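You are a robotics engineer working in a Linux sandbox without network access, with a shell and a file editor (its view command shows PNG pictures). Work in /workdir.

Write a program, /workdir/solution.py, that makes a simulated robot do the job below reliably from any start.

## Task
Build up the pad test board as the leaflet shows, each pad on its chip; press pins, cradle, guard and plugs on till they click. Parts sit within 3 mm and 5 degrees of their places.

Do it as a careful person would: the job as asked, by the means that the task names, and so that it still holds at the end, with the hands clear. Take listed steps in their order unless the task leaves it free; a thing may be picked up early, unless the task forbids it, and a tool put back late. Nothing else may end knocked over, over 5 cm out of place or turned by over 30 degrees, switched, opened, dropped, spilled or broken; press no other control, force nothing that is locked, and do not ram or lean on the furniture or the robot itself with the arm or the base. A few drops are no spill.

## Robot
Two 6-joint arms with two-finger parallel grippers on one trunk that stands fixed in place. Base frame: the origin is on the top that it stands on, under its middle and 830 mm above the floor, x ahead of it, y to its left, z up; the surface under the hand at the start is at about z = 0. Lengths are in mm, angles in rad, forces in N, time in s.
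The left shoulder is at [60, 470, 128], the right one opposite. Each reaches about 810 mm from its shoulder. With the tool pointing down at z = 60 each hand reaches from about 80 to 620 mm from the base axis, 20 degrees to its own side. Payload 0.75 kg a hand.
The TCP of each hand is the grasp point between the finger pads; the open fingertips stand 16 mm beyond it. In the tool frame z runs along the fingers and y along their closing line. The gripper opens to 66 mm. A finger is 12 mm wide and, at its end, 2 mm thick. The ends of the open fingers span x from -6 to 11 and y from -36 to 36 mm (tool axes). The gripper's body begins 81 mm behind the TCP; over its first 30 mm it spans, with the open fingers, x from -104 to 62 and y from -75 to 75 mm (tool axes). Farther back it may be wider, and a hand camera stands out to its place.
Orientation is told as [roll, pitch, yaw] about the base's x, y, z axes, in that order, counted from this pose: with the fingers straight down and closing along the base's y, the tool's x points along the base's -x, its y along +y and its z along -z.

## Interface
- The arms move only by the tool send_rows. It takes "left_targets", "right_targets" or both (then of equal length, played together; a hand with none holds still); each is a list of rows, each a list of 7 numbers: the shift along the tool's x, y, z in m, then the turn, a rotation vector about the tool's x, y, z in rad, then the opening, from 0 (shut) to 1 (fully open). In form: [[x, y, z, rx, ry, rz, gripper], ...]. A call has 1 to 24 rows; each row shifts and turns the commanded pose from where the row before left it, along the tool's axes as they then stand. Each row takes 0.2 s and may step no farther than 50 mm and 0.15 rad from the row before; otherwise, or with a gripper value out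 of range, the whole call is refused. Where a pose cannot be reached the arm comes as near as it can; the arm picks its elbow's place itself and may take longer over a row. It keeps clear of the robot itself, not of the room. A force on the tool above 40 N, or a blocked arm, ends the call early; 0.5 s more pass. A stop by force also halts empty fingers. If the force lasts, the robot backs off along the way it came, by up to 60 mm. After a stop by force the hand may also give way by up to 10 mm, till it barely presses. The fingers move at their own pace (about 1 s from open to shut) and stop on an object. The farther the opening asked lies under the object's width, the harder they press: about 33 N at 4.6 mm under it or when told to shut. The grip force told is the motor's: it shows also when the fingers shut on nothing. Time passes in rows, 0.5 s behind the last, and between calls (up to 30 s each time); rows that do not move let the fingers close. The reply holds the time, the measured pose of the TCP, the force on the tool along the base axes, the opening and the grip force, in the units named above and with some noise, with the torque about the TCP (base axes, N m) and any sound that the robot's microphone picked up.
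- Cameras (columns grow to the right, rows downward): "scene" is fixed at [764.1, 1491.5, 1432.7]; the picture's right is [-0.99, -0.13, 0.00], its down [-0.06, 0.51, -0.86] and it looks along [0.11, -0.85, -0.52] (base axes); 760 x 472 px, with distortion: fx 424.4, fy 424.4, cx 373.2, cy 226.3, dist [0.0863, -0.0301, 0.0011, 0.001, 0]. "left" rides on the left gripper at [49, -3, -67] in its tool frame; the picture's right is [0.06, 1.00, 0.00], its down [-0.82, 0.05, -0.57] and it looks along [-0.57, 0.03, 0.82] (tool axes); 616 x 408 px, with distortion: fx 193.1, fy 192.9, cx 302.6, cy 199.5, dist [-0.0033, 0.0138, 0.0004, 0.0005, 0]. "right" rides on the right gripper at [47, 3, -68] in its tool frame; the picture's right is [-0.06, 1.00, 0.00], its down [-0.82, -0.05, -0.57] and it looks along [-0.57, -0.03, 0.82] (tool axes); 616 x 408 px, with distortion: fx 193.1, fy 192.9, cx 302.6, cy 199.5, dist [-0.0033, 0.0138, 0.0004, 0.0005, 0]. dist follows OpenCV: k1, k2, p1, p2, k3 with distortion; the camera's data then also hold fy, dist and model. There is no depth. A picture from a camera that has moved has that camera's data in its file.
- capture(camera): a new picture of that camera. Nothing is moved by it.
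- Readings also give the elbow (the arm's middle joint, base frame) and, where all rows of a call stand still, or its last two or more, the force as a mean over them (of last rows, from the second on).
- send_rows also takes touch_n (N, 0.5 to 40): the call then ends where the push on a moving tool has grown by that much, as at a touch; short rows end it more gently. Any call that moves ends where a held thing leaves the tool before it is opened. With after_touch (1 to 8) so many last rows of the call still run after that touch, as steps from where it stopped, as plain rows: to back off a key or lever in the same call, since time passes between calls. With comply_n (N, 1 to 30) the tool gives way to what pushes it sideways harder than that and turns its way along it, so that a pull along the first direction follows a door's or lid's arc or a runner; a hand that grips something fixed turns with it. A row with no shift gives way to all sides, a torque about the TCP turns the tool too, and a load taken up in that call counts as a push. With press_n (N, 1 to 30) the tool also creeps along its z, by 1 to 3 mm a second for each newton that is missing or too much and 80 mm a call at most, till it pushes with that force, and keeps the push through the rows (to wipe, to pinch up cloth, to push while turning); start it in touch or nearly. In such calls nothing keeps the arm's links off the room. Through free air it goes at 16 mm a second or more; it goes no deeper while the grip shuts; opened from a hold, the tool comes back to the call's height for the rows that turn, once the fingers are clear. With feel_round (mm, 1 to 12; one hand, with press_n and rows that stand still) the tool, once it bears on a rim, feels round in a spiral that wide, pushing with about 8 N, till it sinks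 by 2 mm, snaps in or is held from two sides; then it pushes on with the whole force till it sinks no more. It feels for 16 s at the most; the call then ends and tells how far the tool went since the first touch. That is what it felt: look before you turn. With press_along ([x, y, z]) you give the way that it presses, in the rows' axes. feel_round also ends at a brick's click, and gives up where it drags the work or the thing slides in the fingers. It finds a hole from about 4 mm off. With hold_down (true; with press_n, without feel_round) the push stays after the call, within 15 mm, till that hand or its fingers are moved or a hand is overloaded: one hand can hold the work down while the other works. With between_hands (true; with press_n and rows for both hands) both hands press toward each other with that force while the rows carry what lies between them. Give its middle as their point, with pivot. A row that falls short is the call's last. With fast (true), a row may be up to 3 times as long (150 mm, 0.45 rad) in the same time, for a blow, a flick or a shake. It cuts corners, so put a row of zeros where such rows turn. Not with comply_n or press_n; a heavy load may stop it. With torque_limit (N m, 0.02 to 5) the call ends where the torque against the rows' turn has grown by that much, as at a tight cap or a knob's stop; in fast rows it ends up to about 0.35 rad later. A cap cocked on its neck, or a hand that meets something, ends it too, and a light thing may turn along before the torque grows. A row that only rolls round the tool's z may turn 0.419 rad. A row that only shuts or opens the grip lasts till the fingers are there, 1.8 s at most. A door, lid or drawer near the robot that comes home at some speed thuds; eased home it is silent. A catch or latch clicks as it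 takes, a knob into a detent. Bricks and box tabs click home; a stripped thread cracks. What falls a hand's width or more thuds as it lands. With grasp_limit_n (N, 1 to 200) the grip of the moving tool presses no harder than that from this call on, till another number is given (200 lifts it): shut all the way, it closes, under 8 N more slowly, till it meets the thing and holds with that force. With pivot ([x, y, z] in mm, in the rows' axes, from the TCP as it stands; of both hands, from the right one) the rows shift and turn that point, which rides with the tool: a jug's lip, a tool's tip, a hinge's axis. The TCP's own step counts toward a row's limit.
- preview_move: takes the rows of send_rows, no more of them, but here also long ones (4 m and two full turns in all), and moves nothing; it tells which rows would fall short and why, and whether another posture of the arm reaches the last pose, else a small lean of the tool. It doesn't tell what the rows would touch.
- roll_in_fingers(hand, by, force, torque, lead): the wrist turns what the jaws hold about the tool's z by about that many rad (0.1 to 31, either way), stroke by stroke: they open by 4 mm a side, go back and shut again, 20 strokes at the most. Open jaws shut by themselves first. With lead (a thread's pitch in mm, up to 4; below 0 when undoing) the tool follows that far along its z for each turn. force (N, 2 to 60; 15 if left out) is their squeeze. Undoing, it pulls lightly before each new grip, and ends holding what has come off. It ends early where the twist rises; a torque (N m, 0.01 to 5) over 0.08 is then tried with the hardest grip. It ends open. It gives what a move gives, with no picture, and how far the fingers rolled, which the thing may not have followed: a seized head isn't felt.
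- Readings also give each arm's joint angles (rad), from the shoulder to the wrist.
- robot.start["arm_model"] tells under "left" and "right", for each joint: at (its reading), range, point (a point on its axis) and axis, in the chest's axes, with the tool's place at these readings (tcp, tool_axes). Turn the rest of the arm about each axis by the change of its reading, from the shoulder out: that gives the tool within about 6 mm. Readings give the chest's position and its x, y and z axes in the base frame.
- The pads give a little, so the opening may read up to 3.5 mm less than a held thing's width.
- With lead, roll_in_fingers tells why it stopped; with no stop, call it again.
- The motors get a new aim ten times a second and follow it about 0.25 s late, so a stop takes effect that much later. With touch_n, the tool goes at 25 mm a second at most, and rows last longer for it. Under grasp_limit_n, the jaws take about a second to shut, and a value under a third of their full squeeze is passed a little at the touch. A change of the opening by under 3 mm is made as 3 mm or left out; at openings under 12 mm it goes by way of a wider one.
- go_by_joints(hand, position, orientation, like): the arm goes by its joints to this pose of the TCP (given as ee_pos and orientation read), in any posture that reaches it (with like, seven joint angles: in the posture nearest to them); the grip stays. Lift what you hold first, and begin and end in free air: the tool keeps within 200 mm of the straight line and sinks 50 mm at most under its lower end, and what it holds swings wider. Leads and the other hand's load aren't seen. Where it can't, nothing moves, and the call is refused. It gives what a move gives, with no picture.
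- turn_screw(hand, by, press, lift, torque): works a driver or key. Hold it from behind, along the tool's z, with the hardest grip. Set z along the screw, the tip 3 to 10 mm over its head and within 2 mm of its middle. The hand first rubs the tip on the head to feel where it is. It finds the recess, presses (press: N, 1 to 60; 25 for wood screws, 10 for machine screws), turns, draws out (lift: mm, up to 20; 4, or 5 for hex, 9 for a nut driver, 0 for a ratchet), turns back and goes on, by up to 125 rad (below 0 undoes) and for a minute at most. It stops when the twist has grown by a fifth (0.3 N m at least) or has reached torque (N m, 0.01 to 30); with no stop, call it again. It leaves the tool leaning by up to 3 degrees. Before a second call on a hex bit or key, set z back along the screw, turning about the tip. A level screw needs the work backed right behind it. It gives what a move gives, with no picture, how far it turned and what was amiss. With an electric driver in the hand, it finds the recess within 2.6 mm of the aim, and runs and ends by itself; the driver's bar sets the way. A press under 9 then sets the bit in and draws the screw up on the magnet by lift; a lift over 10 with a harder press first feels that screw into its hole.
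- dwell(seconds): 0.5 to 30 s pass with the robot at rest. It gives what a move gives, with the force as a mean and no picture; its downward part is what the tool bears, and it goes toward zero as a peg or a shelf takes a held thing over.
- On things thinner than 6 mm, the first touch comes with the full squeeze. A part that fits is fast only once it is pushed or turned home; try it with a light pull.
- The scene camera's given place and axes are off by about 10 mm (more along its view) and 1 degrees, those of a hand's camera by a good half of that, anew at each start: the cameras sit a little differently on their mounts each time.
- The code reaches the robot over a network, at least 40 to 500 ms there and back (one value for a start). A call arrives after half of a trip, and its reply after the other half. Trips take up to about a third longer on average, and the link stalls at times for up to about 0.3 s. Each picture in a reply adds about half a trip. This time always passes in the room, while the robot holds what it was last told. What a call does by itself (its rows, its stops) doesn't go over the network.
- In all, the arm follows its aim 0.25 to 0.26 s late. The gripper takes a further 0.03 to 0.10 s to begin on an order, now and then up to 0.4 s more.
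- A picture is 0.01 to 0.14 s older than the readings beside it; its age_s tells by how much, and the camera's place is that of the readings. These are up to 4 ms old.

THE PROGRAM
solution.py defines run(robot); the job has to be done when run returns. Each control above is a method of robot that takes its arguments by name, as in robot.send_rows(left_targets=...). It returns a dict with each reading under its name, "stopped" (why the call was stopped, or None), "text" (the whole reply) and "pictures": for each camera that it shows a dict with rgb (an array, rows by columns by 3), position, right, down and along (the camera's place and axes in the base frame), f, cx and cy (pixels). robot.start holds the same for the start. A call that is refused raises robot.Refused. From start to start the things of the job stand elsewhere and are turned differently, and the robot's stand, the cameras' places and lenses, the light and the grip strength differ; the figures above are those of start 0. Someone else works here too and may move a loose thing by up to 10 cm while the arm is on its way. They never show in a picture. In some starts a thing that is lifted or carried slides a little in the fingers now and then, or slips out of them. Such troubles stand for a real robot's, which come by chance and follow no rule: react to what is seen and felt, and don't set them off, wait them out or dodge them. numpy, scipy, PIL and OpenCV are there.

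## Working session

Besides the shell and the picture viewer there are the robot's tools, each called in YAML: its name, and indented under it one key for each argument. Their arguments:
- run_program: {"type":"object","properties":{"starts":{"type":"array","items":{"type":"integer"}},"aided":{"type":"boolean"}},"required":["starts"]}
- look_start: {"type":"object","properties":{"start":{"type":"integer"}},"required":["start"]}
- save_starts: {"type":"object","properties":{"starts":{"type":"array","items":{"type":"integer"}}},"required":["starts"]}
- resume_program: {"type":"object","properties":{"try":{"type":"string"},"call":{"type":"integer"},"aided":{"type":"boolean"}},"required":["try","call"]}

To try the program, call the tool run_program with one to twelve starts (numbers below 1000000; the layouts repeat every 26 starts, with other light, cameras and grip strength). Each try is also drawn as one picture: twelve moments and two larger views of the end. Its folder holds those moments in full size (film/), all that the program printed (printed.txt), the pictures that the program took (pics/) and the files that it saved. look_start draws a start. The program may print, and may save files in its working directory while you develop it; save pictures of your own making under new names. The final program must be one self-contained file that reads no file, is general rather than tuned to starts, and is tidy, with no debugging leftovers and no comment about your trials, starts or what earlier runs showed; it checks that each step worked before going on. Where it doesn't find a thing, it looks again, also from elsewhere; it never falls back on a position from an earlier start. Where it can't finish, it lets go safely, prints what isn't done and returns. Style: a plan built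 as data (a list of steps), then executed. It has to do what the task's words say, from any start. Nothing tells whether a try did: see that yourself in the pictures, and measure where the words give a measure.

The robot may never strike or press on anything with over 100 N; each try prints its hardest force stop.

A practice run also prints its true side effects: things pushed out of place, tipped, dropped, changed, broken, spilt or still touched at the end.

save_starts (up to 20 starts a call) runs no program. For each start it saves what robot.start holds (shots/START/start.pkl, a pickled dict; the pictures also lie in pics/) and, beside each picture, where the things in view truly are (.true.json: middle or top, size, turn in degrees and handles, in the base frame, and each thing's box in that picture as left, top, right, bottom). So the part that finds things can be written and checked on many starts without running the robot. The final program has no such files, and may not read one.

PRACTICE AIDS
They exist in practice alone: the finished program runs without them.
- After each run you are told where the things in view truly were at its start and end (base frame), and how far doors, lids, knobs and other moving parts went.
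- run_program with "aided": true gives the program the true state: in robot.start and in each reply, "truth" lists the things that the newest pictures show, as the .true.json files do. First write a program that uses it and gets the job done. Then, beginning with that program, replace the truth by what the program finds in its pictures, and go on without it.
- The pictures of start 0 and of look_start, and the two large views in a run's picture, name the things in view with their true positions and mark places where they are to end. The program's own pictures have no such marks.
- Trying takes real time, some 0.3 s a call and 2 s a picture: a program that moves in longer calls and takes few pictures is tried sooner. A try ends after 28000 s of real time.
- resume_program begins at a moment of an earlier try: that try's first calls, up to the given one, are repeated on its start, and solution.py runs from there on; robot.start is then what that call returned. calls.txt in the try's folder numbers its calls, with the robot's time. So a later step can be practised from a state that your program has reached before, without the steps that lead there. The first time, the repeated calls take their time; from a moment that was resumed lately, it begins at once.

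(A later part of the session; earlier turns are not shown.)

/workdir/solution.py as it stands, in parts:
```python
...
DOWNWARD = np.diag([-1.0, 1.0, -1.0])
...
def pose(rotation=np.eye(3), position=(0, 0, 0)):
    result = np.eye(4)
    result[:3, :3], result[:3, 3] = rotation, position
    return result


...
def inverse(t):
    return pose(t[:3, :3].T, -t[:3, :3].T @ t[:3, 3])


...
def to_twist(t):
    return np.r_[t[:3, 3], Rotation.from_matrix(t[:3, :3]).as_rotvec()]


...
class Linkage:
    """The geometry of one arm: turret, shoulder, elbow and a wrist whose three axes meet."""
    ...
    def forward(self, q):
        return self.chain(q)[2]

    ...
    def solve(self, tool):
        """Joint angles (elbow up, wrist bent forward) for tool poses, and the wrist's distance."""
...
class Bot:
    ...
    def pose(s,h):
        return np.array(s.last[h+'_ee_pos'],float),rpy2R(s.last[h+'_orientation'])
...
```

```bash
cd /workdir && cat src/a_geom.py src/b_kin.py src/c_shape.py src/d_shot.py
```

```text
import time
from collections import namedtuple

import cv2
import numpy as np
from scipy import ndimage
from scipy.optimize import least_squares
from scipy.spatial.transform import Rotation

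# ---------------------------------------------------------------- geometry
# Lengths are in mm. A pose is a 4 x 4 matrix, a twist is a shift and a rotation vector.

UP = np.array([0.0, 0.0, 1.0])
DOWNWARD = np.diag([-1.0, 1.0, -1.0])
DEG = np.pi / 180
norm = np.linalg.norm


def unit(v):
    return v / np.maximum(norm(v, axis=-1, keepdims=True), 1e-12)


def pose(rotation=np.eye(3), position=(0, 0, 0)):
    result = np.eye(4)
    result[:3, :3], result[:3, 3] = rotation, position
    return result


def shift(x=0.0, y=0.0, z=0.0):
    return pose(position=(x, y, z))


def rotvec(vector):
    return cv2.Rodrigues(np.array(vector, float))[0]


def turn(axis, angle):
    return pose(rotvec(np.eye(3)["xyz".index(axis)] * angle))


def inverse(t):
    return pose(t[:3, :3].T, -t[:3, :3].T @ t[:3, 3])


def from_twist(twist):
    return pose(rotvec(twist[3:6]), twist[:3])


def to_twist(t):
    return np.r_[t[:3, 3], Rotation.from_matrix(t[:3, :3]).as_rotvec()]


def apply(t, points):
    return np.asarray(points, float) @ t[:3, :3].T + t[:3, 3]


def heading(t):
    return np.arctan2(t[1, 0], t[0, 0])


def flat(x, y, z, yaw):
    return shift(x, y, z) @ turn("z", yaw)


def wrap(angle):
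    return (angle + np.pi) % (2 * np.pi) - np.pi


def spread(millimetres, degrees):
    """Standard deviations of a twist; each argument is one number or one for each axis."""
    return np.r_[np.ones(3) * millimetres, np.ones(3) * degrees * DEG]


# ---------------------------------------------------------------- arm kinematics

JOINTS = [0, 1, 3, 4, 5, 6]


def spin(axis, angles):
    """Rotation matrices about the y or z axis for an array of angles."""
    cos, sin = np.cos(angles), np.sin(angles)
    result = np.zeros(np.shape(angles) + (3, 3))
    i, j, k = (0, 1, 2) if axis == "z" else (2, 0, 1)
    result[..., i, i], result[..., j, j], result[..., k, k] = cos, cos, 1
    result[..., j, i], result[..., i, j] = sin, -sin
    return result


class Linkage:
    """The geometry of one arm: turret, shoulder, elbow and a wrist whose three axes meet."""

    def __init__(self, model, chest):
        points, angles = np.array(model["point"]), np.array(model["at"])
        self.side = np.sign(model["axis"][0][2])
        self.shoulder = points[1] + (0, 0, chest[2])
        self.limits = np.array(model["range"])[JOINTS]
        self.upper, self.fore = norm(points[3] - points[1]), norm(points[5] - points[3])
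        self.hand = norm(np.array(model["tcp"]) - points[5])
        outward = (np.cos(angles[0]), self.side * np.sin(angles[0]), 0)
        self.crook = np.arctan2((points[3] - points[1]) @ outward, points[3, 2] - points[1, 2]) - angles[1]

    def chain(self, q):
        """Elbow, wrist, tool pose and the six joint axes for joint angles q (..., 6)."""
        q = np.asarray(q, float)
        turret = spin("z", self.side * q[..., 0])
        elbow = self.shoulder + self.upper * (turret @ spin("y", q[..., 1] + self.crook))[..., 2]
        fore = turret @ spin("y", q[..., 1] + q[..., 2]) @ spin("z", self.side * q[..., 3])
        wrist = elbow + self.fore * fore[..., 2]
        tool = np.zeros(q.shape[:-1] + (4, 4))
        tool[..., :3, :3] = fore @ spin("y", q[..., 4]) @ spin("z", self.side * q[..., 5])
        tool[..., :3, 3], tool[..., 3, 3] = wrist + self.hand * tool[..., :3, 2], 1
        axes = [self.side * turret[..., 2], turret[..., 1], turret[..., 1],
                self.side * fore[..., 2], fore[..., 1], self.side * tool[..., :3, 2]]
        return elbow, wrist, tool, np.stack(axes, -2)

    def forward(self, q):
        return self.chain(q)[2]

    def levers(self, q, point):
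        """How a point that rides with the hand moves with each joint, and the joints' axes."""
        elbow, wrist, _, axes = self.chain(q)
        shoulder = np.broadcast_to(self.shoulder, elbow.shape)
        pivots = np.stack([shoulder, shoulder, elbow, wrist, wrist, wrist], -2)
        return np.cross(axes, np.asarray(point)[..., None, :] - pivots), axes

    def solve(self, tool):
        """Joint angles (elbow up, wrist bent forward) for tool poses, and the wrist's distance."""
        reach = tool[..., :3, 3] - self.hand * tool[..., :3, 2] - self.shoulder
        distance, outward = norm(reach, axis=-1), norm(reach[..., :2], axis=-1)
        azimuth = np.arctan2(reach[..., 1], reach[..., 0])
        cosine = (distance ** 2 - self.upper ** 2 - self.fore ** 2) / (2 * self.upper * self.fore)
        bend = np.arccos(np.clip(cosine, -1, 1))
        lean = np.arctan2(outward, reach[..., 2])
        lean = lean - np.arctan2(self.fore * np.sin(bend), self.upper + self.fore * np.cos(bend))
        rest = np.swapaxes(spin("z", azimuth) @ spin("y", lean + bend), -1, -2) @ tool[..., :3, :3]
        q = np.stack([self.side * azimuth, lean - self.crook, bend + self.crook,
                      self.side * np.arctan2(rest[..., 1, 2], rest[..., 0, 2]),
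                      np.arccos(np.clip(rest[..., 2, 2], -1, 1)),
                      self.side * np.arctan2(rest[..., 2, 1], -rest[..., 2, 0])], -1)
        return q, distance


# ---------------------------------------------------------------- shapes

class Shape:
    """A part: boxes and upright rods that hide what lies behind them, and edges that show."""

    def __init__(self, pitch):
        self.pitch = pitch
        self.boxes, self.rods, self.sides = np.zeros((0, 2, 3)), np.zeros((0, 5)), []
        self.points, self.tangents = np.zeros((0, 3)), np.zeros((0, 3))

    def _add(self, points, tangents):
        self.points = np.vstack([self.points, points])
        self.tangents = np.vstack([self.tangents, tangents])
        return self

    def _along(self, a, b):
        a, b = np.array(a, float), np.array(b, float)
        count = max(1, int(norm(b - a) / self.pitch))
        share = (np.arange(count)[:, None] + 0.7) / (count + 0.4)
        return a + share * (b - a), np.tile(unit(b - a), (count, 1))

    def line(self, a, b):
        return self._add(*self._along(a, b))

    def frame(self, x, y, length, width, z):
        corners = [(x + i * length / 2, y + j * width / 2, z)
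                   for i, j in ((-1, -1), (1, -1), (1, 1), (-1, 1))]
        for k in range(4):
            self.line(corners[k - 1], corners[k])
        return self

    def ring(self, x, y, diameter, z):
        count = max(10, int(np.pi * diameter / self.pitch))
        angle = np.arange(count) * 2 * np.pi / count
        radial = np.c_[np.cos(angle), np.sin(angle), 0 * angle]
        return self._add(radial * diameter / 2 + (x, y, z), np.cross(UP, radial))

    def box(self, x, y, length, width, bottom, top, edges="top foot corners"):
        solid = [(x - length / 2, y - width / 2, bottom), (x + length / 2, y + width / 2, top)]
        self.boxes = np.vstack([self.boxes, [solid]])
        if "top" in edges:
            self.frame(x, y, length, width, top)
        if "foot" in edges:
            self.frame(x, y, length, width, bottom)
        if "corners" in edges:
            for i in (x - length / 2, x + length / 2):
                for j in (y - width / 2, y + width / 2):
                    self.line((i, j, bottom), (i, j, top))
        return self

    def rod(self, x, y, diameter, bottom, top, edges="top foot sides"):
        self.rods = np.vstack([self.rods, (x, y, diameter / 2, bottom, top)])
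        if "top" in edges:
            self.ring(x, y, diameter, top)
        if "foot" in edges:
            self.ring(x, y, diameter, bottom)
        if "sides" in edges:
            self.sides.append((self._along((x, y, bottom), (x, y, top))[0], diameter / 2))
        return self

    def hides(self, eye, points, slack=0.25):
        """Which of the points lie behind a solid, seen from eye (both in the part's frame)."""
        rays = points - eye
        rays = np.where(np.abs(rays) < 1e-9, 1e-9, rays)[:, None]
        low = (self.boxes[:, 0] + slack - eye) / rays
        high = (self.boxes[:, 1] - slack - eye) / rays
        enter, leave = np.minimum(low, high).max(2), np.maximum(low, high).min(2)
        hidden = ((enter < leave) & (enter < 1) & (leave > 0)).any(1)
        offset = eye[:2] - self.rods[:, :2]
        a, b = (rays[..., :2] ** 2).sum(2), (rays[..., :2] * offset).sum(2)
        square = b * b - a * ((offset ** 2).sum(1) - (self.rods[:, 2] - slack) ** 2)
        root = np.sqrt(np.maximum(square, 0))
        low = (self.rods[:, 3] + slack - eye[2]) / rays[..., 2]
        high = (self.rods[:, 4] - slack - eye[2]) / rays[..., 2]
        enter = np.maximum((-b - root) / a, np.minimum(low, high))
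        leave = np.minimum((-b + root) / a, np.maximum(low, high))
        return hidden | ((square > 0) & (enter < leave) & (enter < 1) & (leave > 0)).any(1)

    def edges(self, eye):
        """All edge points and their directions, with the rods' outlines as seen from eye."""
        points, tangents = [self.points], [self.tangents]
        for axis, radius in self.sides:
            toward = (eye - axis[0]) * (1, 1, 0)
            cosine = min(radius / max(norm(toward), 1e-6), 1.0)
            toward = unit(toward)
            for sign in (-1, 1):
                radial = cosine * toward + sign * np.sqrt(1 - cosine ** 2) * np.cross(UP, toward)
                points.append(axis + radius * radial)
                tangents.append(np.tile(sign * UP, (len(axis), 1)))
        return np.vstack(points), np.vstack(tangents)

    def outline(self, eye):
        points, tangents = self.edges(eye)
        seen = ~self.hides(eye, points)
        return points[seen], tangents[seen]


# ---------------------------------------------------------------- pictures

Fit = namedtuple("Fit", "pose score count information")


class Shot:
    """One picture of a hand camera, with the camera's pose in the base frame."""

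    def __init__(self, picture, camera):
        self.rgb, self.camera = np.ascontiguousarray(picture["rgb"]), camera
        self.focal = np.array([picture["f"], picture.get("fy", picture["f"])])
        self.centre = np.array([picture["cx"], picture["cy"]])
        self.distortion = np.array(picture.get("dist", np.zeros(5)), float)
        self.smooth = cv2.GaussianBlur(self.rgb.astype(np.float32), (0, 0), 0.6)
        self.free = np.ones(self.rgb.shape[:2], bool)
        self.blockers = []

    def pixels(self, points):
        """Where points given in the camera's frame show."""
        k1, k2, p1, p2 = self.distortion[:4]
        depth = np.maximum(points[..., 2], 1e-3)
        x, y = np.clip(points[..., 0] / depth, -3, 3), np.clip(points[..., 1] / depth, -3, 3)
        r2 = x * x + y * y
        gain = 1 + k1 * r2 + k2 * r2 * r2
        bent = np.stack([x * gain + 2 * p1 * x * y + p2 * (r2 + 2 * x * x),
                         y * gain + p1 * (r2 + 2 * y * y) + 2 * p2 * x * y], -1)
        return bent * self.focal + self.centre

    def project(self, points):
        return self.pixels(apply(inverse(self.camera), points))

    def rays(self, pixels):
        """The directions, in the camera's frame, in which pixels look."""
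        pixels = np.asarray(pixels, float)
        rays = np.concatenate([(pixels - self.centre) / self.focal, pixels[..., :1] * 0 + 1], -1)
        for _ in range(12):
            rays[..., :2] += 0.8 * (pixels - self.pixels(rays)) / self.focal
        return rays

    def shows(self, pixels, margin=3):
        height, width = self.free.shape
        column, row = np.rint(pixels[..., 0]).astype(int), np.rint(pixels[..., 1]).astype(int)
        inside = (column >= margin) & (column < width - margin)
        inside &= (row >= margin) & (row < height - margin)
        return inside & self.free[np.clip(row, 0, height - 1), np.clip(column, 0, width - 1)]

    @staticmethod
    def sample(image, pixels):
        grid = pixels.astype(np.float32).reshape(-1, pixels.shape[-2], 2)
        values = cv2.remap(image, grid, None, cv2.INTER_LINEAR, borderMode=cv2.BORDER_REPLICATE)
        return values.reshape(pixels.shape[:-1] + image.shape[2:])

    def normals(self, to_camera, points, tangents):
        pixels = self.pixels(apply(to_camera, points))
        along = unit(self.pixels(apply(to_camera, points + 0.1 * tangents)) - pixels)
        return pixels, np.stack([-along[..., 1], along[..., 0]], -1)

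    def outline(self, shape, where):
        """The edge points of a part at this pose that the picture can show, and their directions."""
        to_camera = inverse(self.camera) @ where
        points, tangents = shape.outline(inverse(to_camera)[:3, 3])
        seen = self.shows(self.pixels(apply(to_camera, points)))
        for other, place in self.blockers:
            back = inverse(place)
            seen &= ~other.hides(apply(back, self.camera[:3, 3]), apply(back @ where, points), -0.7)
        return points[seen], tangents[seen]

    def crossings(self, pixels, normals, reach):
        """For each pixel: how far along its normal the nearest clear edge lies, and how clear."""
        steps = np.arange(-reach - 1.5, reach + 1.6, 0.5)
        line = pixels[:, None] + normals[:, None] * steps[:, None]
        beside = normals[:, None, ::-1] * (1, -1)
        profile = sum(self.sample(self.smooth, line + k * beside) for k in (-1, 0, 1)) / 3
        slope = norm(profile[:, 3:] - profile[:, :-3], axis=2) / 2.6
        level = (profile[:, 3:] + profile[:, :-3])[:, 1:-1].mean(2) / 2 + 25
        steps = steps[:-3] + 0.75
        before, middle, after = slope[:, :-2], slope[:, 1:-1], slope[:, 2:]
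        peak = (middle >= before) & (middle > after)
        strength = peak * middle / level
        merit = np.minimum(strength, 0.25) ** 0.7 * np.exp(-0.7 * (steps[1:-1] / reach) ** 2)
        index = np.arange(len(pixels)), merit.argmax(1)
        bend = np.maximum(2 * middle[index] - before[index] - after[index], 1e-6)
        offset = steps[1:-1][index[1]] + 0.25 * np.clip((after[index] - before[index]) / bend, -1, 1)
        return offset, strength[index]


def fit_shape(shots, shape, guess, sigma, reaches=(6, 4, 2.5, 1.5), start=None):
    """The pose near guess (sigma: how near, as a twist) where the shape's edges meet the pictures'."""
    where = guess if start is None else start
    nudges = [from_twist(step) for step in np.diag([0.01] * 3 + [1e-4] * 3)]
    prior = np.diag(1 / np.square(sigma))
    for reach in reaches:
        slopes, offsets, clear = [], [], []
        for shot in shots:
            points, tangents = shot.outline(shape, where)
            if len(points) < 3:
                continue
            to_camera = inverse(shot.camera) @ where
            pixels, normals = shot.normals(to_camera, points, tangents)
            offset, strength = shot.crossings(pixels, normals, reach)
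            moved = [((shot.pixels(apply(to_camera @ nudge, points)) - pixels) * normals).sum(1)
                     for nudge in nudges]
            slopes.append(np.array(moved).T / ([0.01] * 3 + [1e-4] * 3))
            offsets.append(offset)
            clear.append(np.clip((strength - 0.015) / 0.05, 0, 1))
        if not slopes:
            return Fit(where, 0.0, 0, np.zeros((6, 6)))
        slope, offset, clear = np.vstack(slopes), np.concatenate(offsets), np.concatenate(clear)
        drift, step = to_twist(inverse(guess) @ where), np.zeros(6)
        for scale in (1.0, 0.6, 0.4, 0.3, 0.3):
            miss = offset - slope @ step
            weight = clear / (1 + (miss / max(scale * reach, 0.6)) ** 2) ** 2
            information = slope.T @ (slope * weight[:, None])
            step = np.linalg.solve(information + prior, slope.T @ (weight * offset) - prior @ drift)
        where = where @ from_twist(step)
    agree = clear * np.exp(-0.5 * ((offset - slope @ step) / 0.7) ** 2)
    return Fit(where, float(agree.mean()), len(agree), information)
```

```bash
cd /workdir && cat devlib.py dev.py cal2.py lib0.py t2b.py t8.py t10.py show.py
```

```text
import glob,os
_src=''.join(open(f).read() for f in sorted(glob.glob('/workdir/src/*.py')))
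exec(compile(_src,'SRC','exec'))
import pickle
from dev import zoom,save,pics,camT
def draw(shot,items,sc=3,box=None,grid=0):
    px=[shot.project(apply(w,shot.outline(s,w)[0])) for s,w in items]
    if box is None:
        a=np.vstack(px); 
        if len(a)==0: a=np.array([[0,0],[616,408]])
        box=(max(0,int(a[:,0].min())-15),max(0,int(a[:,1].min())-15),min(616,int(a[:,0].max())+15),min(408,int(a[:,1].max())+15))
    o=zoom(shot.rgb,box,sc,grid)
    for p in px:
        for u,v in p: cv2.circle(o,(int(((u-box[0]+.5)*sc-.5)*8),int(((v-box[1]+.5)*sc-.5)*8)),8,(255,0,255),-1,cv2.LINE_AA,3)
    return o
def fit_params(make,par,free,views,reaches=(4,3,2,1.5,1.5),sigma=None,verbose=True):
    """views: list of [shot,pose]; joint fit of params and per-view poses"""
    par=dict(par)
    for reach in reaches:
        base=make(par); alts=[make({**par,k:par[k]+1e-3}) for k in free]
        J=[];O=[];W=[]; n=len(free)+6*len(views)
        for i,(shot,w) in enumerate(views):
            tc=inverse(shot.camera)@w; eye=inverse(tc)[:3,3]
            pts,tan=base.edges(eye); ok=~base.hides(eye,pts)&shot.shows(shot.pixels(apply(tc,pts)))
            px,nr=shot.normals(tc,pts[ok],tan[ok]); off,st=shot.crossings(px,nr,reach)
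            j=np.zeros((ok.sum(),n))
            for k,a in enumerate(alts):
                q=a.edges(eye)[0]
                if len(q)!=len(pts): continue
                j[:,k]=((shot.pixels(apply(tc,q[ok]))-px)*nr).sum(1)/1e-3
            for k,s in enumerate(np.eye(6)*1e-4): j[:,len(free)+6*i+k]=((shot.pixels(apply(tc@from_twist(s),pts[ok]))-px)*nr).sum(1)/1e-4
            J.append(j);O.append(off);W.append(np.clip((st-.015)/.05,0,1))
        J=np.vstack(J);O=np.concatenate(O);W=np.concatenate(W); x=np.zeros(n)
        D=np.diag(np.r_[np.ones(len(free))*.3,np.tile(1/np.square(spread(30,10) if sigma is None else sigma),len(views))])
        for s in(1,.6,.4,.3,.3):
            w=W/(1+((O-J@x)/max(s*reach,.5))**2)**2; H=J.T@(J*w[:,None])+D; x=np.linalg.solve(H,J.T@(w*O))
        for k,name in enumerate(free): par[name]+=x[k]
        for i,v in enumerate(views): v[1]=v[1]@from_twist(x[len(free)+6*i:][:6])
    sd=np.sqrt(np.diag(np.linalg.inv(H)))*.5
    if verbose: print(' '.join(f'{k}={par[k]:.2f}({sd[i]:.2f})' for i,k in enumerate(free)), 'score',(W*np.exp(-.5*((O-J@x)/.7)**2)).mean())
    return par
import numpy as np,pickle,cv2,glob
from scipy.spatial.transform import Rotation as Rot
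from scipy.optimize import least_squares
from lib0 import *
def T_(R,p):
    T=np.eye(4);T[:3,:3]=R;T[:3,3]=p;return T
def camT(p): 
    R=np.array([p['right'],p['down'],p['along']]).T; u,s,v=np.linalg.svd(R); return T_(u@v,p['position'])
def exp6(x): return T_(Rot.from_rotvec(x[3:6]).as_matrix(),x[:3])
def log6(T): return np.r_[T[:3,3],Rot.from_matrix(T[:3,:3]).as_rotvec()]
def proj(p,T,X):
    Y=(np.asarray(X,float)-T[:3,3])@T[:3,:3]; x=Y[...,0]/Y[...,2]; y=Y[...,1]/Y[...,2]; r2=x*x+y*y; k=p['dist']
    f=1+k[0]*r2+k[1]*r2*r2
    return np.stack([p['f']*(x*f+2*k[2]*x*y+k[3]*(r2+2*x*x))+p['cx'],p['fy']*(y*f+k[2]*(r2+2*y*y)+2*k[3]*x*y)+p['cy']],-1)
def corners(t):
    s=np.array(t['size'])/2; c=np.array([[a,b,d] for a in(-1,1) for b in(-1,1) for d in(-1,1)])*s
    return c@Rz(t['yaw']).T+t['centre']
def zoom(im,box,sc,grid=20):
    a,b,c,d=box; o=cv2.resize(im[b:d,a:c],None,fx=sc,fy=sc,interpolation=cv2.INTER_CUBIC)
    if grid:
        for x in range((a//grid+1)*grid,c,grid):
            X=int((x-a+.5)*sc); cv2.line(o,(X,0),(X,8),(0,255,255),1); cv2.putText(o,str(x),(X-12,20),0,.4,(0,255,255),1)
        for y in range((b//grid+1)*grid,d,grid):
            Y=int((y-b+.5)*sc); cv2.line(o,(0,Y),(8,Y),(0,255,255),1); cv2.putText(o,str(y),(10,Y+4),0,.4,(0,255,255),1)
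    return o
def save(f,ims,cols=1):
    if not isinstance(ims,list): ims=[ims]
    H=max(i.shape[0] for i in ims);W=max(i.shape[1] for i in ims)
    ims=[np.pad(i if i.ndim==3 else np.dstack([i]*3),((0,H-i.shape[0]),(0,W-i.shape[1]),(0,0))) for i in ims]
    while len(ims)%cols: ims.append(ims[0]*0)
    cv2.imwrite(f,np.vstack([np.hstack(ims[i:i+cols]) for i in range(0,len(ims),cols)])[:,:,::-1])
def pics(run):
    L=pickle.load(open(f'runs/{run}/log.pkl','rb'))
    return [dict(l[3]['pictures'][l[1]],hand=l[1],read=l[2],tag=l[0],truth=l[3].get('truth')) for l in L if isinstance(l,tuple)]
from devlib import *
D=pickle.load(open('v/cal.pkl','rb'))
def shots(run,calrun):
    st=pickle.load(open(f'runs/{calrun}/log.pkl','rb'))[0]; out=[]
    for p in pics(run):
        h=p['hand']; d=D[calrun,h]; K=Linkage(st['arm_model'][h],st['chest position']); x=d['x']
        q=K.solve(camT(p)@inverse(d['mount']))[0]
        s=Shot(p,K.forward(q+x[:6])@d['mount']@from_twist(x[6:12])); s.free=d['free']; s.tag=p['tag']; s.hand=h; out.append(s)
    return out
def ortho(s,T,box,res):
    xs=np.arange(box[0],box[1],res); ys=np.arange(box[3],box[2],-res)
    g=np.stack([*np.meshgrid(xs,ys),np.zeros((len(ys),len(xs)))],-1)
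    o=cv2.remap(s.rgb,s.project(apply(T,g)).astype(np.float32),None,cv2.INTER_CUBIC)
    step=10 if res<.3 else 20
    for x in range(int(np.ceil(box[0]/step))*step,box[1],step):
        X=int((x-box[0])/res); cv2.line(o,(X,0),(X,8),(0,255,255),1); cv2.putText(o,str(x),(X-12,20),0,.4,(0,255,255),1)
    for y in range(int(np.ceil(box[2]/step))*step,box[3],step):
        Y=int((box[3]-y)/res); cv2.line(o,(0,Y),(8,Y),(0,255,255),1); cv2.putText(o,str(y),(10,Y+4),0,.4,(0,255,255),1)
    return o
import numpy as np, pickle
from scipy.spatial.transform import Rotation as Rot
R0=np.diag([-1.,1,-1])
def rpy2R(o): return Rot.from_euler('xyz',o).as_matrix()@R0
def R2rpy(R): return Rot.from_matrix(R@R0).as_euler('xyz')
class Bot:
    def __init__(s,robot):
        s.r=robot; s.last=robot.start; s.cmd={}; s.g={}
        for h in('left','right'):
            s.cmd[h]=s.pose(h); s.g[h]=s.last[h+'_opening']/66
        s.log=[]
    def pose(s,h):
        return np.array(s.last[h+'_ee_pos'],float),rpy2R(s.last[h+'_orientation'])
    def send(s,**k):
        r=s.r.send_rows(**k); s.last={**s.last,**r}; return r
    def rows(s,h,p,R,g,step=45,rs=0.14):
        p0,Ra=s.cmd[h]; p=np.array(p,float)
        rv=Rot.from_matrix(Ra.T@R).as_rotvec()
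        n=int(max(1,np.ceil(np.linalg.norm(p-p0)/step),np.ceil(np.linalg.norm(rv)/rs)))
        out=[];Rc=Ra
        for i in range(n):
            out.append([*(Rc.T@(p-p0)/n/1000),*(rv/n),min(1,g)]); Rc=Rc@Rot.from_rotvec(rv/n).as_matrix()
        return [[float(x) for x in r] for r in out]
    def move(s,h,p,R=None,g=None,step=45,**k):
        if R is None:R=s.cmd[h][1]
        if g is None:g=s.g[h]
        rows=s.rows(h,p,R,g,step)
        for i in range(0,len(rows),24):
            r=s.send(**{h+'_targets':rows[i:i+24]},**k)
            if r['stopped']: print('STOP',r['stopped']); break
        s.cmd[h]=(np.array(p,float),R); s.g[h]=g
        if r['stopped']: s.cmd[h]=s.pose(h)
        return r
    def cap(s,h,tag=''):
        r=s.r.capture(camera=h)
        s.log.append((tag,h,{k:v for k,v in s.last.items() if k!='pictures'},r,s.cmd[h] if h in s.cmd else None))
        return r
    def save(s,f='log.pkl'): pickle.dump(s.log,open(f,'wb'))
def Rz(a): return Rot.from_euler('z',a,degrees=True).as_matrix()
def Ry(a): return Rot.from_euler('y',a,degrees=True).as_matrix()
def Rx(a): return Rot.from_euler('x',a,degrees=True).as_matrix()
from devlib import *
from lib0 import rpy2R
import sys
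np.set_printoptions(linewidth=200,suppress=True,precision=1)
def make(p,pitch=3):
    s=Shape(pitch)
    s.box(0,0,p['bl'],p['bw'],0,p['h'],'top')
    s.frame(0,0,p['pl'],p['pw'],p['pz'])
    for x,k in zip((-1,0,1),('c1','c2','c3')): s.box(x*36,p['cy'],p['cs'],p['cs'],p['pz'],p[k],'top')
    for i in(-1,1):
        for j in(-1,1):
            s.rod(i*66,p['cy']+j*p['sy'],p['sd'],p['pz'],p['sz'],'top sides'); s.ring(i*66,p['cy']+j*p['sy'],p['sh'],p['sz'])
        s.rod(i*p['gx'],p['cy'],p['gd'],p['pz'],38,'sides')
    for x in(-1,0,1): s.rod(x*40,p['ty'],p['td'],p['pz'],p['tz']); s.ring(x*40,p['ty'],p['th'],p['tz'])
    return s
par=dict(bl=198,bw=114.5,h=16,pl=180,pw=100,pz=17.6,cy=12,cs=26,c1=23.1,c2=25.1,c3=21.1,sy=18,sd=10.5,sh=4,sz=28.8,gx=74,gd=5.8,ty=-39,td=16,th=4.2,tz=29.6)
if __name__=='__main__':
  B=make(par); B6=make(par,7)
  out={}
  for run in('008_start2','008_start19','008_start7'):
    st=pickle.load(open(f'runs/{run}/log.pkl','rb'))[0]; PP=pics(run)
    t=[t for t in st['truth'] if t['name']=='pad test board'][0]; TB=flat(*t['centre'][:2],0,t['yaw']*DEG)
    for h in('left','right'):
        K=Linkage(st['arm_model'][h],st['chest position'])
        P=[p for p in PP if p['hand']==h and p['tag']=='cal']
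        rd=lambda r:pose(rpy2R(r[h+'_orientation']),r[h+'_ee_pos'])
        mount=inverse(rd(st))@camT(st['pictures'][h])
        mx=np.max([cv2.GaussianBlur(p['rgb'],(0,0),1).max(2) for p in P],0); sd=np.std([cv2.GaussianBlur(p['rgb'],(0,0),1).mean(2) for p in P],0)
        free=ndimage.binary_erosion(sd>.45*np.median(sd[:100]),iterations=3)
        Q=[K.solve(camT(p)@inverse(mount))[0] for p in P]
        def cam(x,q): return K.forward(q+x[:6])@mount@from_twist(x[6:12])
        x=np.zeros(12); obs=[]; rng=np.random.default_rng(0); res=[]
        for i,p in enumerate(P):
            s=Shot(p,cam(x,Q[i])); s.free=free
            best=fit_shape([s],B6,TB,spread(20,5),(10,8,6,4,3,2,1.5))
            for k in range(150):
                if best.score>.6: break
                c=s.camera@from_twist(rng.normal(size=6)*spread(5,2.5 if len(obs)<4 else 1)); g=s.camera@inverse(c)@TB
                f=fit_shape([s],B6,g,spread(20,5),(10,8,6,4,3,2,1.5))
                if f.score>best.score and f.count>150: best=f
            f=fit_shape([s],B,best.pose,spread(20,5),(3,2,1.5,1.5))
            if f.score>.55 and f.count>300:
                obs.append((Q[i],inverse(s.camera)@f.pose,f.information,i,p['read']))
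                def fun(x): return np.concatenate([to_twist(inverse(cam(x,q)@rel)@TB)/spread(2,.5) for q,rel,*_ in obs]+[x/np.r_[[.06]*6,spread(6,.6)]])
                x=least_squares(fun,x,loss='soft_l1').x
            res.append(round(f.score,2))
        print(run,h,len(obs),res); print(x[:6]/DEG,x[6:9],x[9:]/DEG,(fun(x)[:-12].reshape(-1,6)*spread(2,.5)).std(0)/spread(1,1))
        out[run,h]=dict(obs=obs,mount=mount,TB=TB,x=x,free=free)
  pickle.dump(out,open('v/cal.pkl','wb'))
from devlib import *
np.set_printoptions(linewidth=200,suppress=True,precision=2)
D=pickle.load(open('v/cal.pkl','rb'))
S={}
for k in D:
    P=[p for p in pics(k[0]) if p['hand']==k[1] and p['tag']=='finger']
    M=D[k]['mount']@from_twist(D[k]['x'][6:])
    S[k]=[(Shot(p,M),p['read'][k[1]+'_opening']) for p in P]
pts={(('008_start19','right'),0):[(163,117),None,(534,95),(527,146)],(('008_start19','right'),4):[(292,109),(299,156),(406,104),(405,152)],
(('008_start2','left'),0):[(143,105),(154,174),(657,137),(632,200)],(('008_start2','left'),4):[(324,117),(324,183),(481,127),(468,190)],
(('008_start7','left'),0):[(191,72),(200,128),(609,99),(590,153)],(('008_start7','left'),4):[(338,81),(337,135),(467,91),(456,146)]}
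def f(x):
    r=[]
    for (k,i),pp in pts.items():
        s,g=S[k][i]
        for j,p in enumerate(pp):
            if p is None: continue
            X=x[3*(j%2):][:3].copy(); X[1]=(X[1]+g/2)*(-1 if j<2 else 1)
            r.append(s.project(X)-(np.array(p)/3-.5+(180,130)))
    return np.concatenate(r)
r=least_squares(f,[6,0,16,-6,0,16.]);print(r.x,r.fun)
def make(p,g):
    s=Shape(1.2)
    for sg in(-1,1):
        Y=lambda y:sg*(g/2+y)
        A=(p['ax'],Y(p['ay']),p['az']);B=(p['bx'],Y(p['ay']),p['bz'])
        s.line(A,B); s.line(B,(p['cx'],Y(p['cy']),-30)); s.line((p['ax'],Y(p['t']),p['az']),(p['dx'],Y(p['dy']),-10))
    return s
par=dict(ax=r.x[0],ay=r.x[1],az=r.x[2],bx=r.x[3],bz=r.x[5],cx=-14,cy=0,t=1.5,dx=12,dy=14)
# rough start for the long edges
def lines(x):
    p={**par,**dict(zip(('cx','cy','dx','dy'),x))}; r=[]
    for k,i,sg,kind,px in [(('008_start19','right'),0,-1,'c',(93,419)),(('008_start19','right'),0,1,'c',(636,419)),(('008_start19','right'),4,-1,'c',(253,419)),(('008_start2','left'),0,-1,'c',(45,419)),(('008_start2','left'),0,1,'c',(726,419)),(('008_start2','left'),4,-1,'c',(282,419)),(('008_start2','left'),4,1,'c',(524,419)),
       (('008_start19','right'),0,-1,'d',(0,175)),(('008_start19','right'),0,1,'d',(749,155)),(('008_start2','left'),4,-1,'d',(0,243)),(('008_start2','left'),4,1,'d',(749,248)),(('008_start2','left'),0,-1,'d',(0,135)),(('008_start7','left'),0,-1,'d',(0,117)),(('008_start7','left'),4,1,'d',(749,190))]:
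        s,g=S[k][i]; Y=lambda y:sg*(g/2+y)
        a,b=((p['bx'],Y(p['ay']),p['bz']),(p['cx'],Y(p['cy']),-30)) if kind=='c' else ((p['ax'],Y(p['t']),p['az']),(p['dx'],Y(p['dy']),-10))
        a,b=s.project(np.array([a,b])); q=np.array(px)/3-.5+(180,130); d=unit(b-a); r.append(d[0]*(q-a)[1]-d[1]*(q-a)[0])
    return np.array(r)
r=least_squares(lines,[-14,0,12,14.]); print(r.x,r.fun); par.update(zip(('cx','cy','dx','dy'),r.x))
keys=list(S); free=list(par); W={k:np.eye(4) for k in keys}
for reach in(5,4,3,2,1.5,1.5):
    J=[];O=[];Wt=[];n=len(free)+6*len(keys)
    for ki,k in enumerate(keys):
        for s,g in S[k][:6]:
            b=make(par,g); tc=inverse(s.camera)@W[k]; px,nr=s.normals(tc,b.points,b.tangents); off,st=s.crossings(px,nr,reach); ok=s.shows(px)
            j=np.zeros((len(px),n))
            for a,name in enumerate(free):
                q=make({**par,name:par[name]+1e-4},g).points
                if len(q)==len(px): j[:,a]=((s.pixels(apply(tc,q))-px)*nr).sum(1)/1e-4
            for a,t in enumerate(np.eye(6)*1e-4): j[:,len(free)+6*ki+a]=((s.pixels(apply(tc@from_twist(t),b.points))-px)*nr).sum(1)/1e-4
            J.append(j);O.append(off);Wt.append(np.clip((st-.015)/.05,0,1)*ok)
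    J=np.vstack(J);O=np.concatenate(O);Wt=np.concatenate(Wt);x=np.zeros(n)
    Dg=np.r_[np.ones(len(free))*.1,np.tile(1/spread(.5,.2)**2,len(keys))*10]; x0=np.r_[np.zeros(len(free)),np.concatenate([to_twist(W[k]) for k in keys])]
    for sc in(1,.6,.4,.3,.3):
        w=Wt/(1+((O-J@x)/max(sc*reach,.5))**2)**2; x=np.linalg.solve(J.T@(J*w[:,None])+np.diag(Dg),J.T@(w*O)-Dg*x0)
    for a,name in enumerate(free): par[name]+=x[a]
    for ki,k in enumerate(keys): W[k]=W[k]@from_twist(x[len(free)+6*ki:][:6])
print({k:round(float(v),2) for k,v in par.items()},(Wt*np.exp(-.5*((O-J@x)/.7)**2)).mean())
for k in keys: print(k,to_twist(W[k])/spread(1,1))
ims=[]
for k in keys[:4]:
    for i in(0,4):
        s,g=S[k][i]; s.rgb=(255*(s.rgb/255.)**.5).astype(np.uint8); ims.append(draw(s,[(make(par,g),W[k])],1,(0,100,616,408)))
save('v/a.png',ims,2)
from cal2 import *
S=shots('005_start2','008_start2')
for s in S: s.rgb=(255*(s.rgb/255.)**.7).astype(np.uint8)
a=[ortho(S[5],flat(277,273,13,-90*DEG),(-90,90,-40,40),.25),ortho(S[5],flat(277,273,38,-90*DEG),(-90,90,-40,40),.25),
ortho(S[13],flat(178,-151,31,41*DEG),(-60,60,-40,40),.2),ortho(S[17],flat(265,-380,22,25*DEG),(-60,60,-40,40),.2),
ortho(S[10],flat(363,414,6,36*DEG),(-30,30,-15,15),.1),ortho(S[20],flat(190,-327,14.5,-62*DEG),(-30,30,-15,15),.1),
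ortho(S[11],flat(265,273,26,-90*DEG),(-120,120,60,120),.35),ortho(S[15],flat(272,-194,28,172*DEG),(-30,30,-25,25),.15)]
save('v/a.png',a,2)
import sys,cv2,numpy as np
# show.py out scale rot cols crop files...
out=sys.argv[1]; sc=float(sys.argv[2]); rot=int(sys.argv[3]); cols=int(sys.argv[4]); crop=sys.argv[5]
ims=[]
for f in sys.argv[6:]:
    im=cv2.imread(f)
    if crop!='-':
        a,b,c,d=map(int,crop.split(',')); im=im[b:d,a:c]
    im=cv2.resize(im,None,fx=sc,fy=sc,interpolation=cv2.INTER_CUBIC)
    if rot: im=im[::-1,::-1].copy()
    cv2.putText(im,f.split('/')[-1][:-4],(5,18),0,0.6,(0,0,255),2)
    ims.append(im)
while len(ims)%cols: ims.append(ims[0]*0)
cv2.imwrite(out,np.vstack([np.hstack(ims[i:i+cols]) for i in range(0,len(ims),cols)]))
```

View /workdir/start0/pics/000_scene.png

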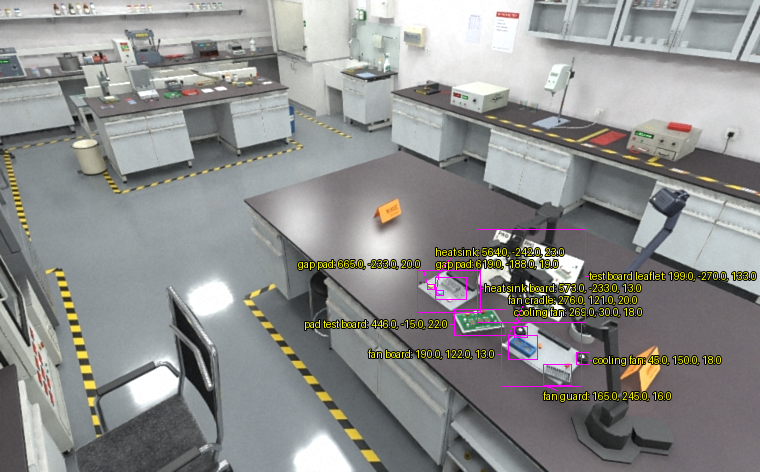

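```bash
cd /workdir && python t10.py && cat lay.py && sed -n 150,215p solution.py
```

```text
import json,glob,pickle,sys,os
for s in sorted(int(x) for x in os.listdir('shots')):
    if not os.path.exists(f'shots/{s}/start.pkl'): continue
    T={}
    for f in glob.glob(f'shots/{s}/pics/*.true.json'):
        for t in json.load(open(f))['things']:
            T[(t['name'],tuple(t['centre']))]=t
    d=pickle.load(open(f'shots/{s}/start.pkl','rb'))
    print('==',s,d['left_ee_pos'],d['right_ee_pos'],d['arm_model']['left']['point'][1],d['pictures']['left']['f'],d['pictures']['right']['f'], d['pictures']['left']['rgb'].shape)
    if len(sys.argv)>1 and str(s) not in sys.argv[1:]: 
        print('   ',[(k[0],[int(x) for x in t['centre'][:2]],int(t['yaw'])) for k,t in sorted(T.items()) if 'board' in k[0]])
        continue
    for k,t in sorted(T.items()):
        print('  ',t['name'],t['centre'],t['size'],t['yaw'],t['tilt'],t['foot_top_z'],{a:b for a,b in t.items() if a not in('name','centre','size','yaw','tilt','foot_top_z','box')})
            s.cmd[h]=s.pose(h); s.g[h]=s.last[h+'_opening']/66
        s.log=[]
    def pose(s,h):
        return np.array(s.last[h+'_ee_pos'],float),rpy2R(s.last[h+'_orientation'])
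    def send(s,**k):
        r=s.r.send_rows(**k); s.last={**s.last,**r}; return r
    def rows(s,h,p,R,g,step=45,rs=0.14):
        p0,Ra=s.cmd[h]; p=np.array(p,float)
        rv=Rot.from_matrix(Ra.T@R).as_rotvec()
        n=int(max(1,np.ceil(np.linalg.norm(p-p0)/step),np.ceil(np.linalg.norm(rv)/rs)))
        out=[];Rc=Ra
        for i in range(n):
            out.append([*(Rc.T@(p-p0)/n/1000),*(rv/n),min(1,g)]); Rc=Rc@Rot.from_rotvec(rv/n).as_matrix()
        return [[float(x) for x in r] for r in out]
    def move(s,h,p,R=None,g=None,step=45,**k):
        if R is None:R=s.cmd[h][1]
        if g is None:g=s.g[h]
        rows=s.rows(h,p,R,g,step)
        for i in range(0,len(rows),24):
            r=s.send(**{h+'_targets':rows[i:i+24]},**k)
            if r['stopped']: print('STOP',r['stopped']); break
        s.cmd[h]=(np.array(p,float),R); s.g[h]=g
        if r['stopped']: s.cmd[h]=s.pose(h)
        return r
    def cap(s,h,tag=''):
        r=s.r.capture(camera=h)
        s.log.append((tag,h,{k:v for k,v in s.last.items() if k!='pictures'},r,s.cmd[h] if h in s.cmd else None))
        return r
    def save(s,f='log.pkl'): pickle.dump(s.log,open(f,'wb'))
def Rz(a): return Rot.from_euler('z',a,degrees=True).as_matrix()
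def Ry(a): return Rot.from_euler('y',a,degrees=True).as_matrix()
def Rx(a): return Rot.from_euler('x',a,degrees=True).as_matrix()
def run(robot):
    b=Bot(robot); rng=np.random.default_rng(1)
    st=robot.start
    tr=[t for t in st['truth'] if t['name']=='pad test board'][0]; B=np.array(tr['centre'])
    calls=[]
    send0=b.send
    def send(**k):
        r=send0(**k); calls.append((k,{a:v for a,v in r.items() if a not in('pictures','truth')})); return r
    b.send=send
    b.move('right',[250,-380,300])
    for h,sg in(('left',1),('right',-1)):
        K=Linkage(st['arm_model'][h],st['chest position']); n=0
        while n<36:
            R=Rz(-sg*55+rng.uniform(-110,110))@Ry(rng.uniform(-50,25))@Rx(rng.uniform(-25,25))@R0
            d=R@unit(np.array([rng.uniform(-.25,.0),rng.uniform(-.7,.7),1]))
            p=B-d*rng.uniform(150,380)-R@np.array([48,0,-67])
            q,dist=K.solve(pose(R,p)); w=p-200*R[:,2]
            if dist>590 or dist<200 or p[2]<130 or abs(q[3])>1.2 or not .4<q[4]<2.1 or abs(q[5])>2.6 or max(p[0],w[0])>380 or min(p[0],w[0])<150 or sg*p[1]<-50: continue
            q0=K.solve(pose(b.cmd[h][1],b.cmd[h][0]))[0]
            if abs(q0[5]-q[5])>2.2: continue
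            n+=1
            r=b.move(h,p,R)
            if 'reach' in r['text']: print('REACH',r['text'])
            r=robot.dwell(seconds=0.5); b.last={**b.last,**r}; calls.append(({},{a:v for a,v in r.items() if a not in('pictures','truth')}))
            b.cap(h,'cal')
            if n%4==0:
                for k in range(6):
                    b.move(h,b.cmd[h][0]+rng.normal(size=3)*rng.choice([2,5,10]),Rot.from_rotvec(rng.normal(size=3)*.02).as_matrix()@b.cmd[h][1])
        b.move(h,[250,sg*380,300],R0)
        for g in(1,.8,.6,.45,.3,.15,0):
            b.move(h,[250,sg*380,300],R0,g=g); r=robot.dwell(seconds=0.5); b.last={**b.last,**r}; b.cap(h,'finger')
        b.move(h,[250,sg*380,300],R0,g=1)
    b.log.insert(0,robot.start)
    b.save(); pickle.dump(calls,open('calls.pkl','wb'))
```

View /workdir/v/a.png

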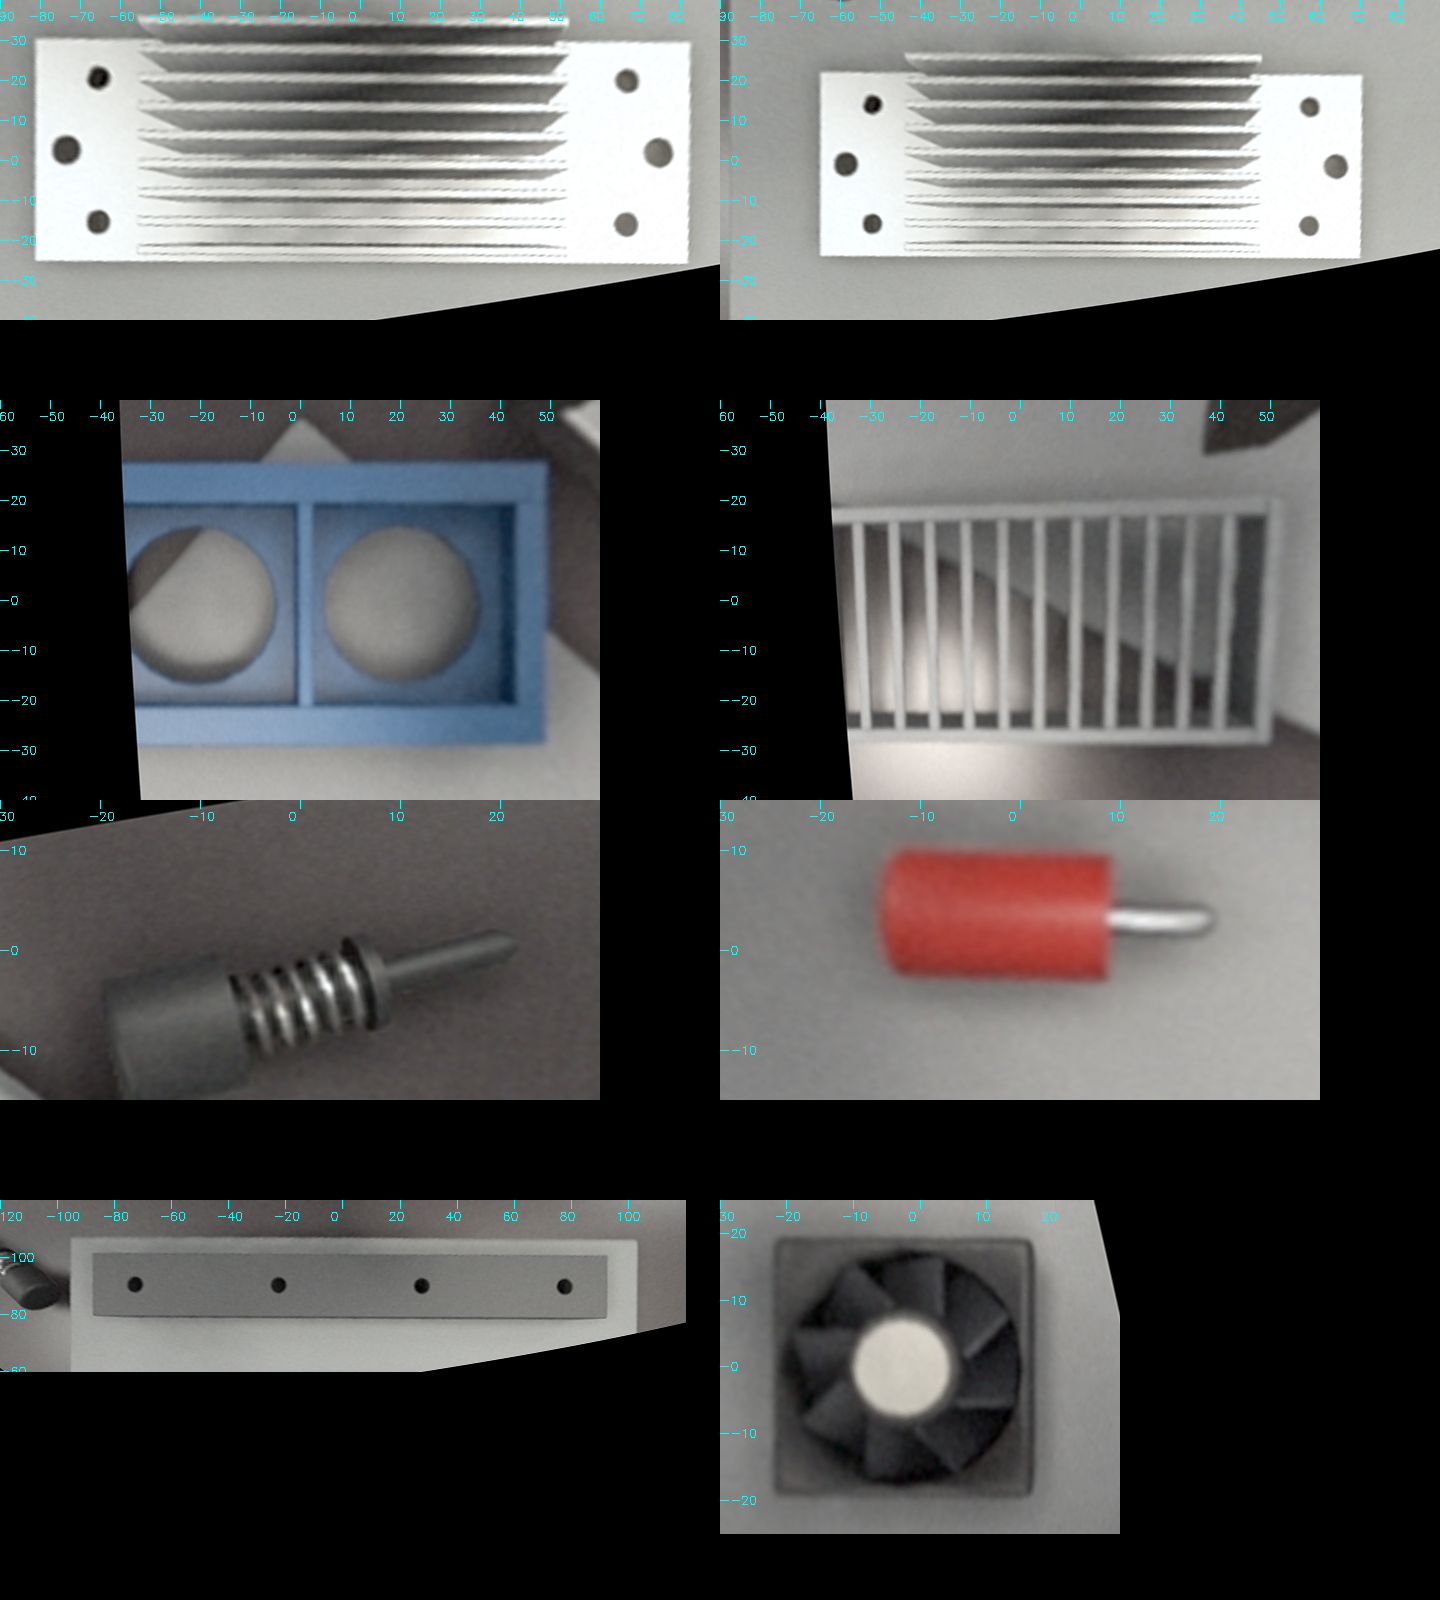

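```bash
cd /workdir && cp solution.py e5.py && cat > build.sh <<'EOF'
#!/bin/sh
# build.sh [extra.py ...] : src/* (+ extras) -> solution.py
cat /workdir/src/*.py "$@" > /workdir/solution.py
python -c "import ast;ast.parse(open('/workdir/solution.py').read())"
EOF
chmod +x build.sh && mkdir -p x && cat > x/j1.py <<'EOF'


import pickle
def run(robot):
    st=robot.start; h='left'; K=Linkage(st['arm_model'][h],st['chest position']); log=[]
    print(K.limits)
    def rd(r): return pose(Rotation.from_euler('xyz',r[h+'_orientation']).as_matrix()@DOWNWARD,r[h+'_ee_pos'])
    qc=K.solve(rd(st))[0]
    def go(q,n=1,pad=0):
        nonlocal qc
        P=[K.forward(qc+(q-qc)*k/n) for k in range(n+1)]; qc=q
        rows=[[*(t[:3]/1000),*t[3:],1] for t in (to_twist(inverse(a)@b) for a,b in zip(P,P[1:]))]+[[0,0,0,0,0,0,1]]*pad
        r=robot.send_rows(**{h+'_targets':[[float(v) for v in x] for x in rows]})
        return r
    def rec(tag,r): log.append((tag,qc.copy(),K.solve(rd(r))[0],r['time'],r[h+'_ft_force'],r[h+'_joint angles'],r[h+'_wrist_torque']))
    go(K.solve(pose(DOWNWARD,(300,60,150)))[0],6)
    for j,(s,n) in enumerate([(2,8),(4,14),(3,9),(2,8),(2,8),(2,8)]):
        for sg,m in((1,n),(-1,n),(1,n)):
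            for k in range(m):
                rec(('s',j),go(qc+np.eye(6)[j]*sg*s/1000))
                if k==m-1:
                    for d in(.5,.5,2): rec(('d',j),robot.dwell(seconds=d))
    pickle.dump(log,open('log.pkl','wb'))
EOF
./build.sh x/j1.py
```

```text
(no output)
```

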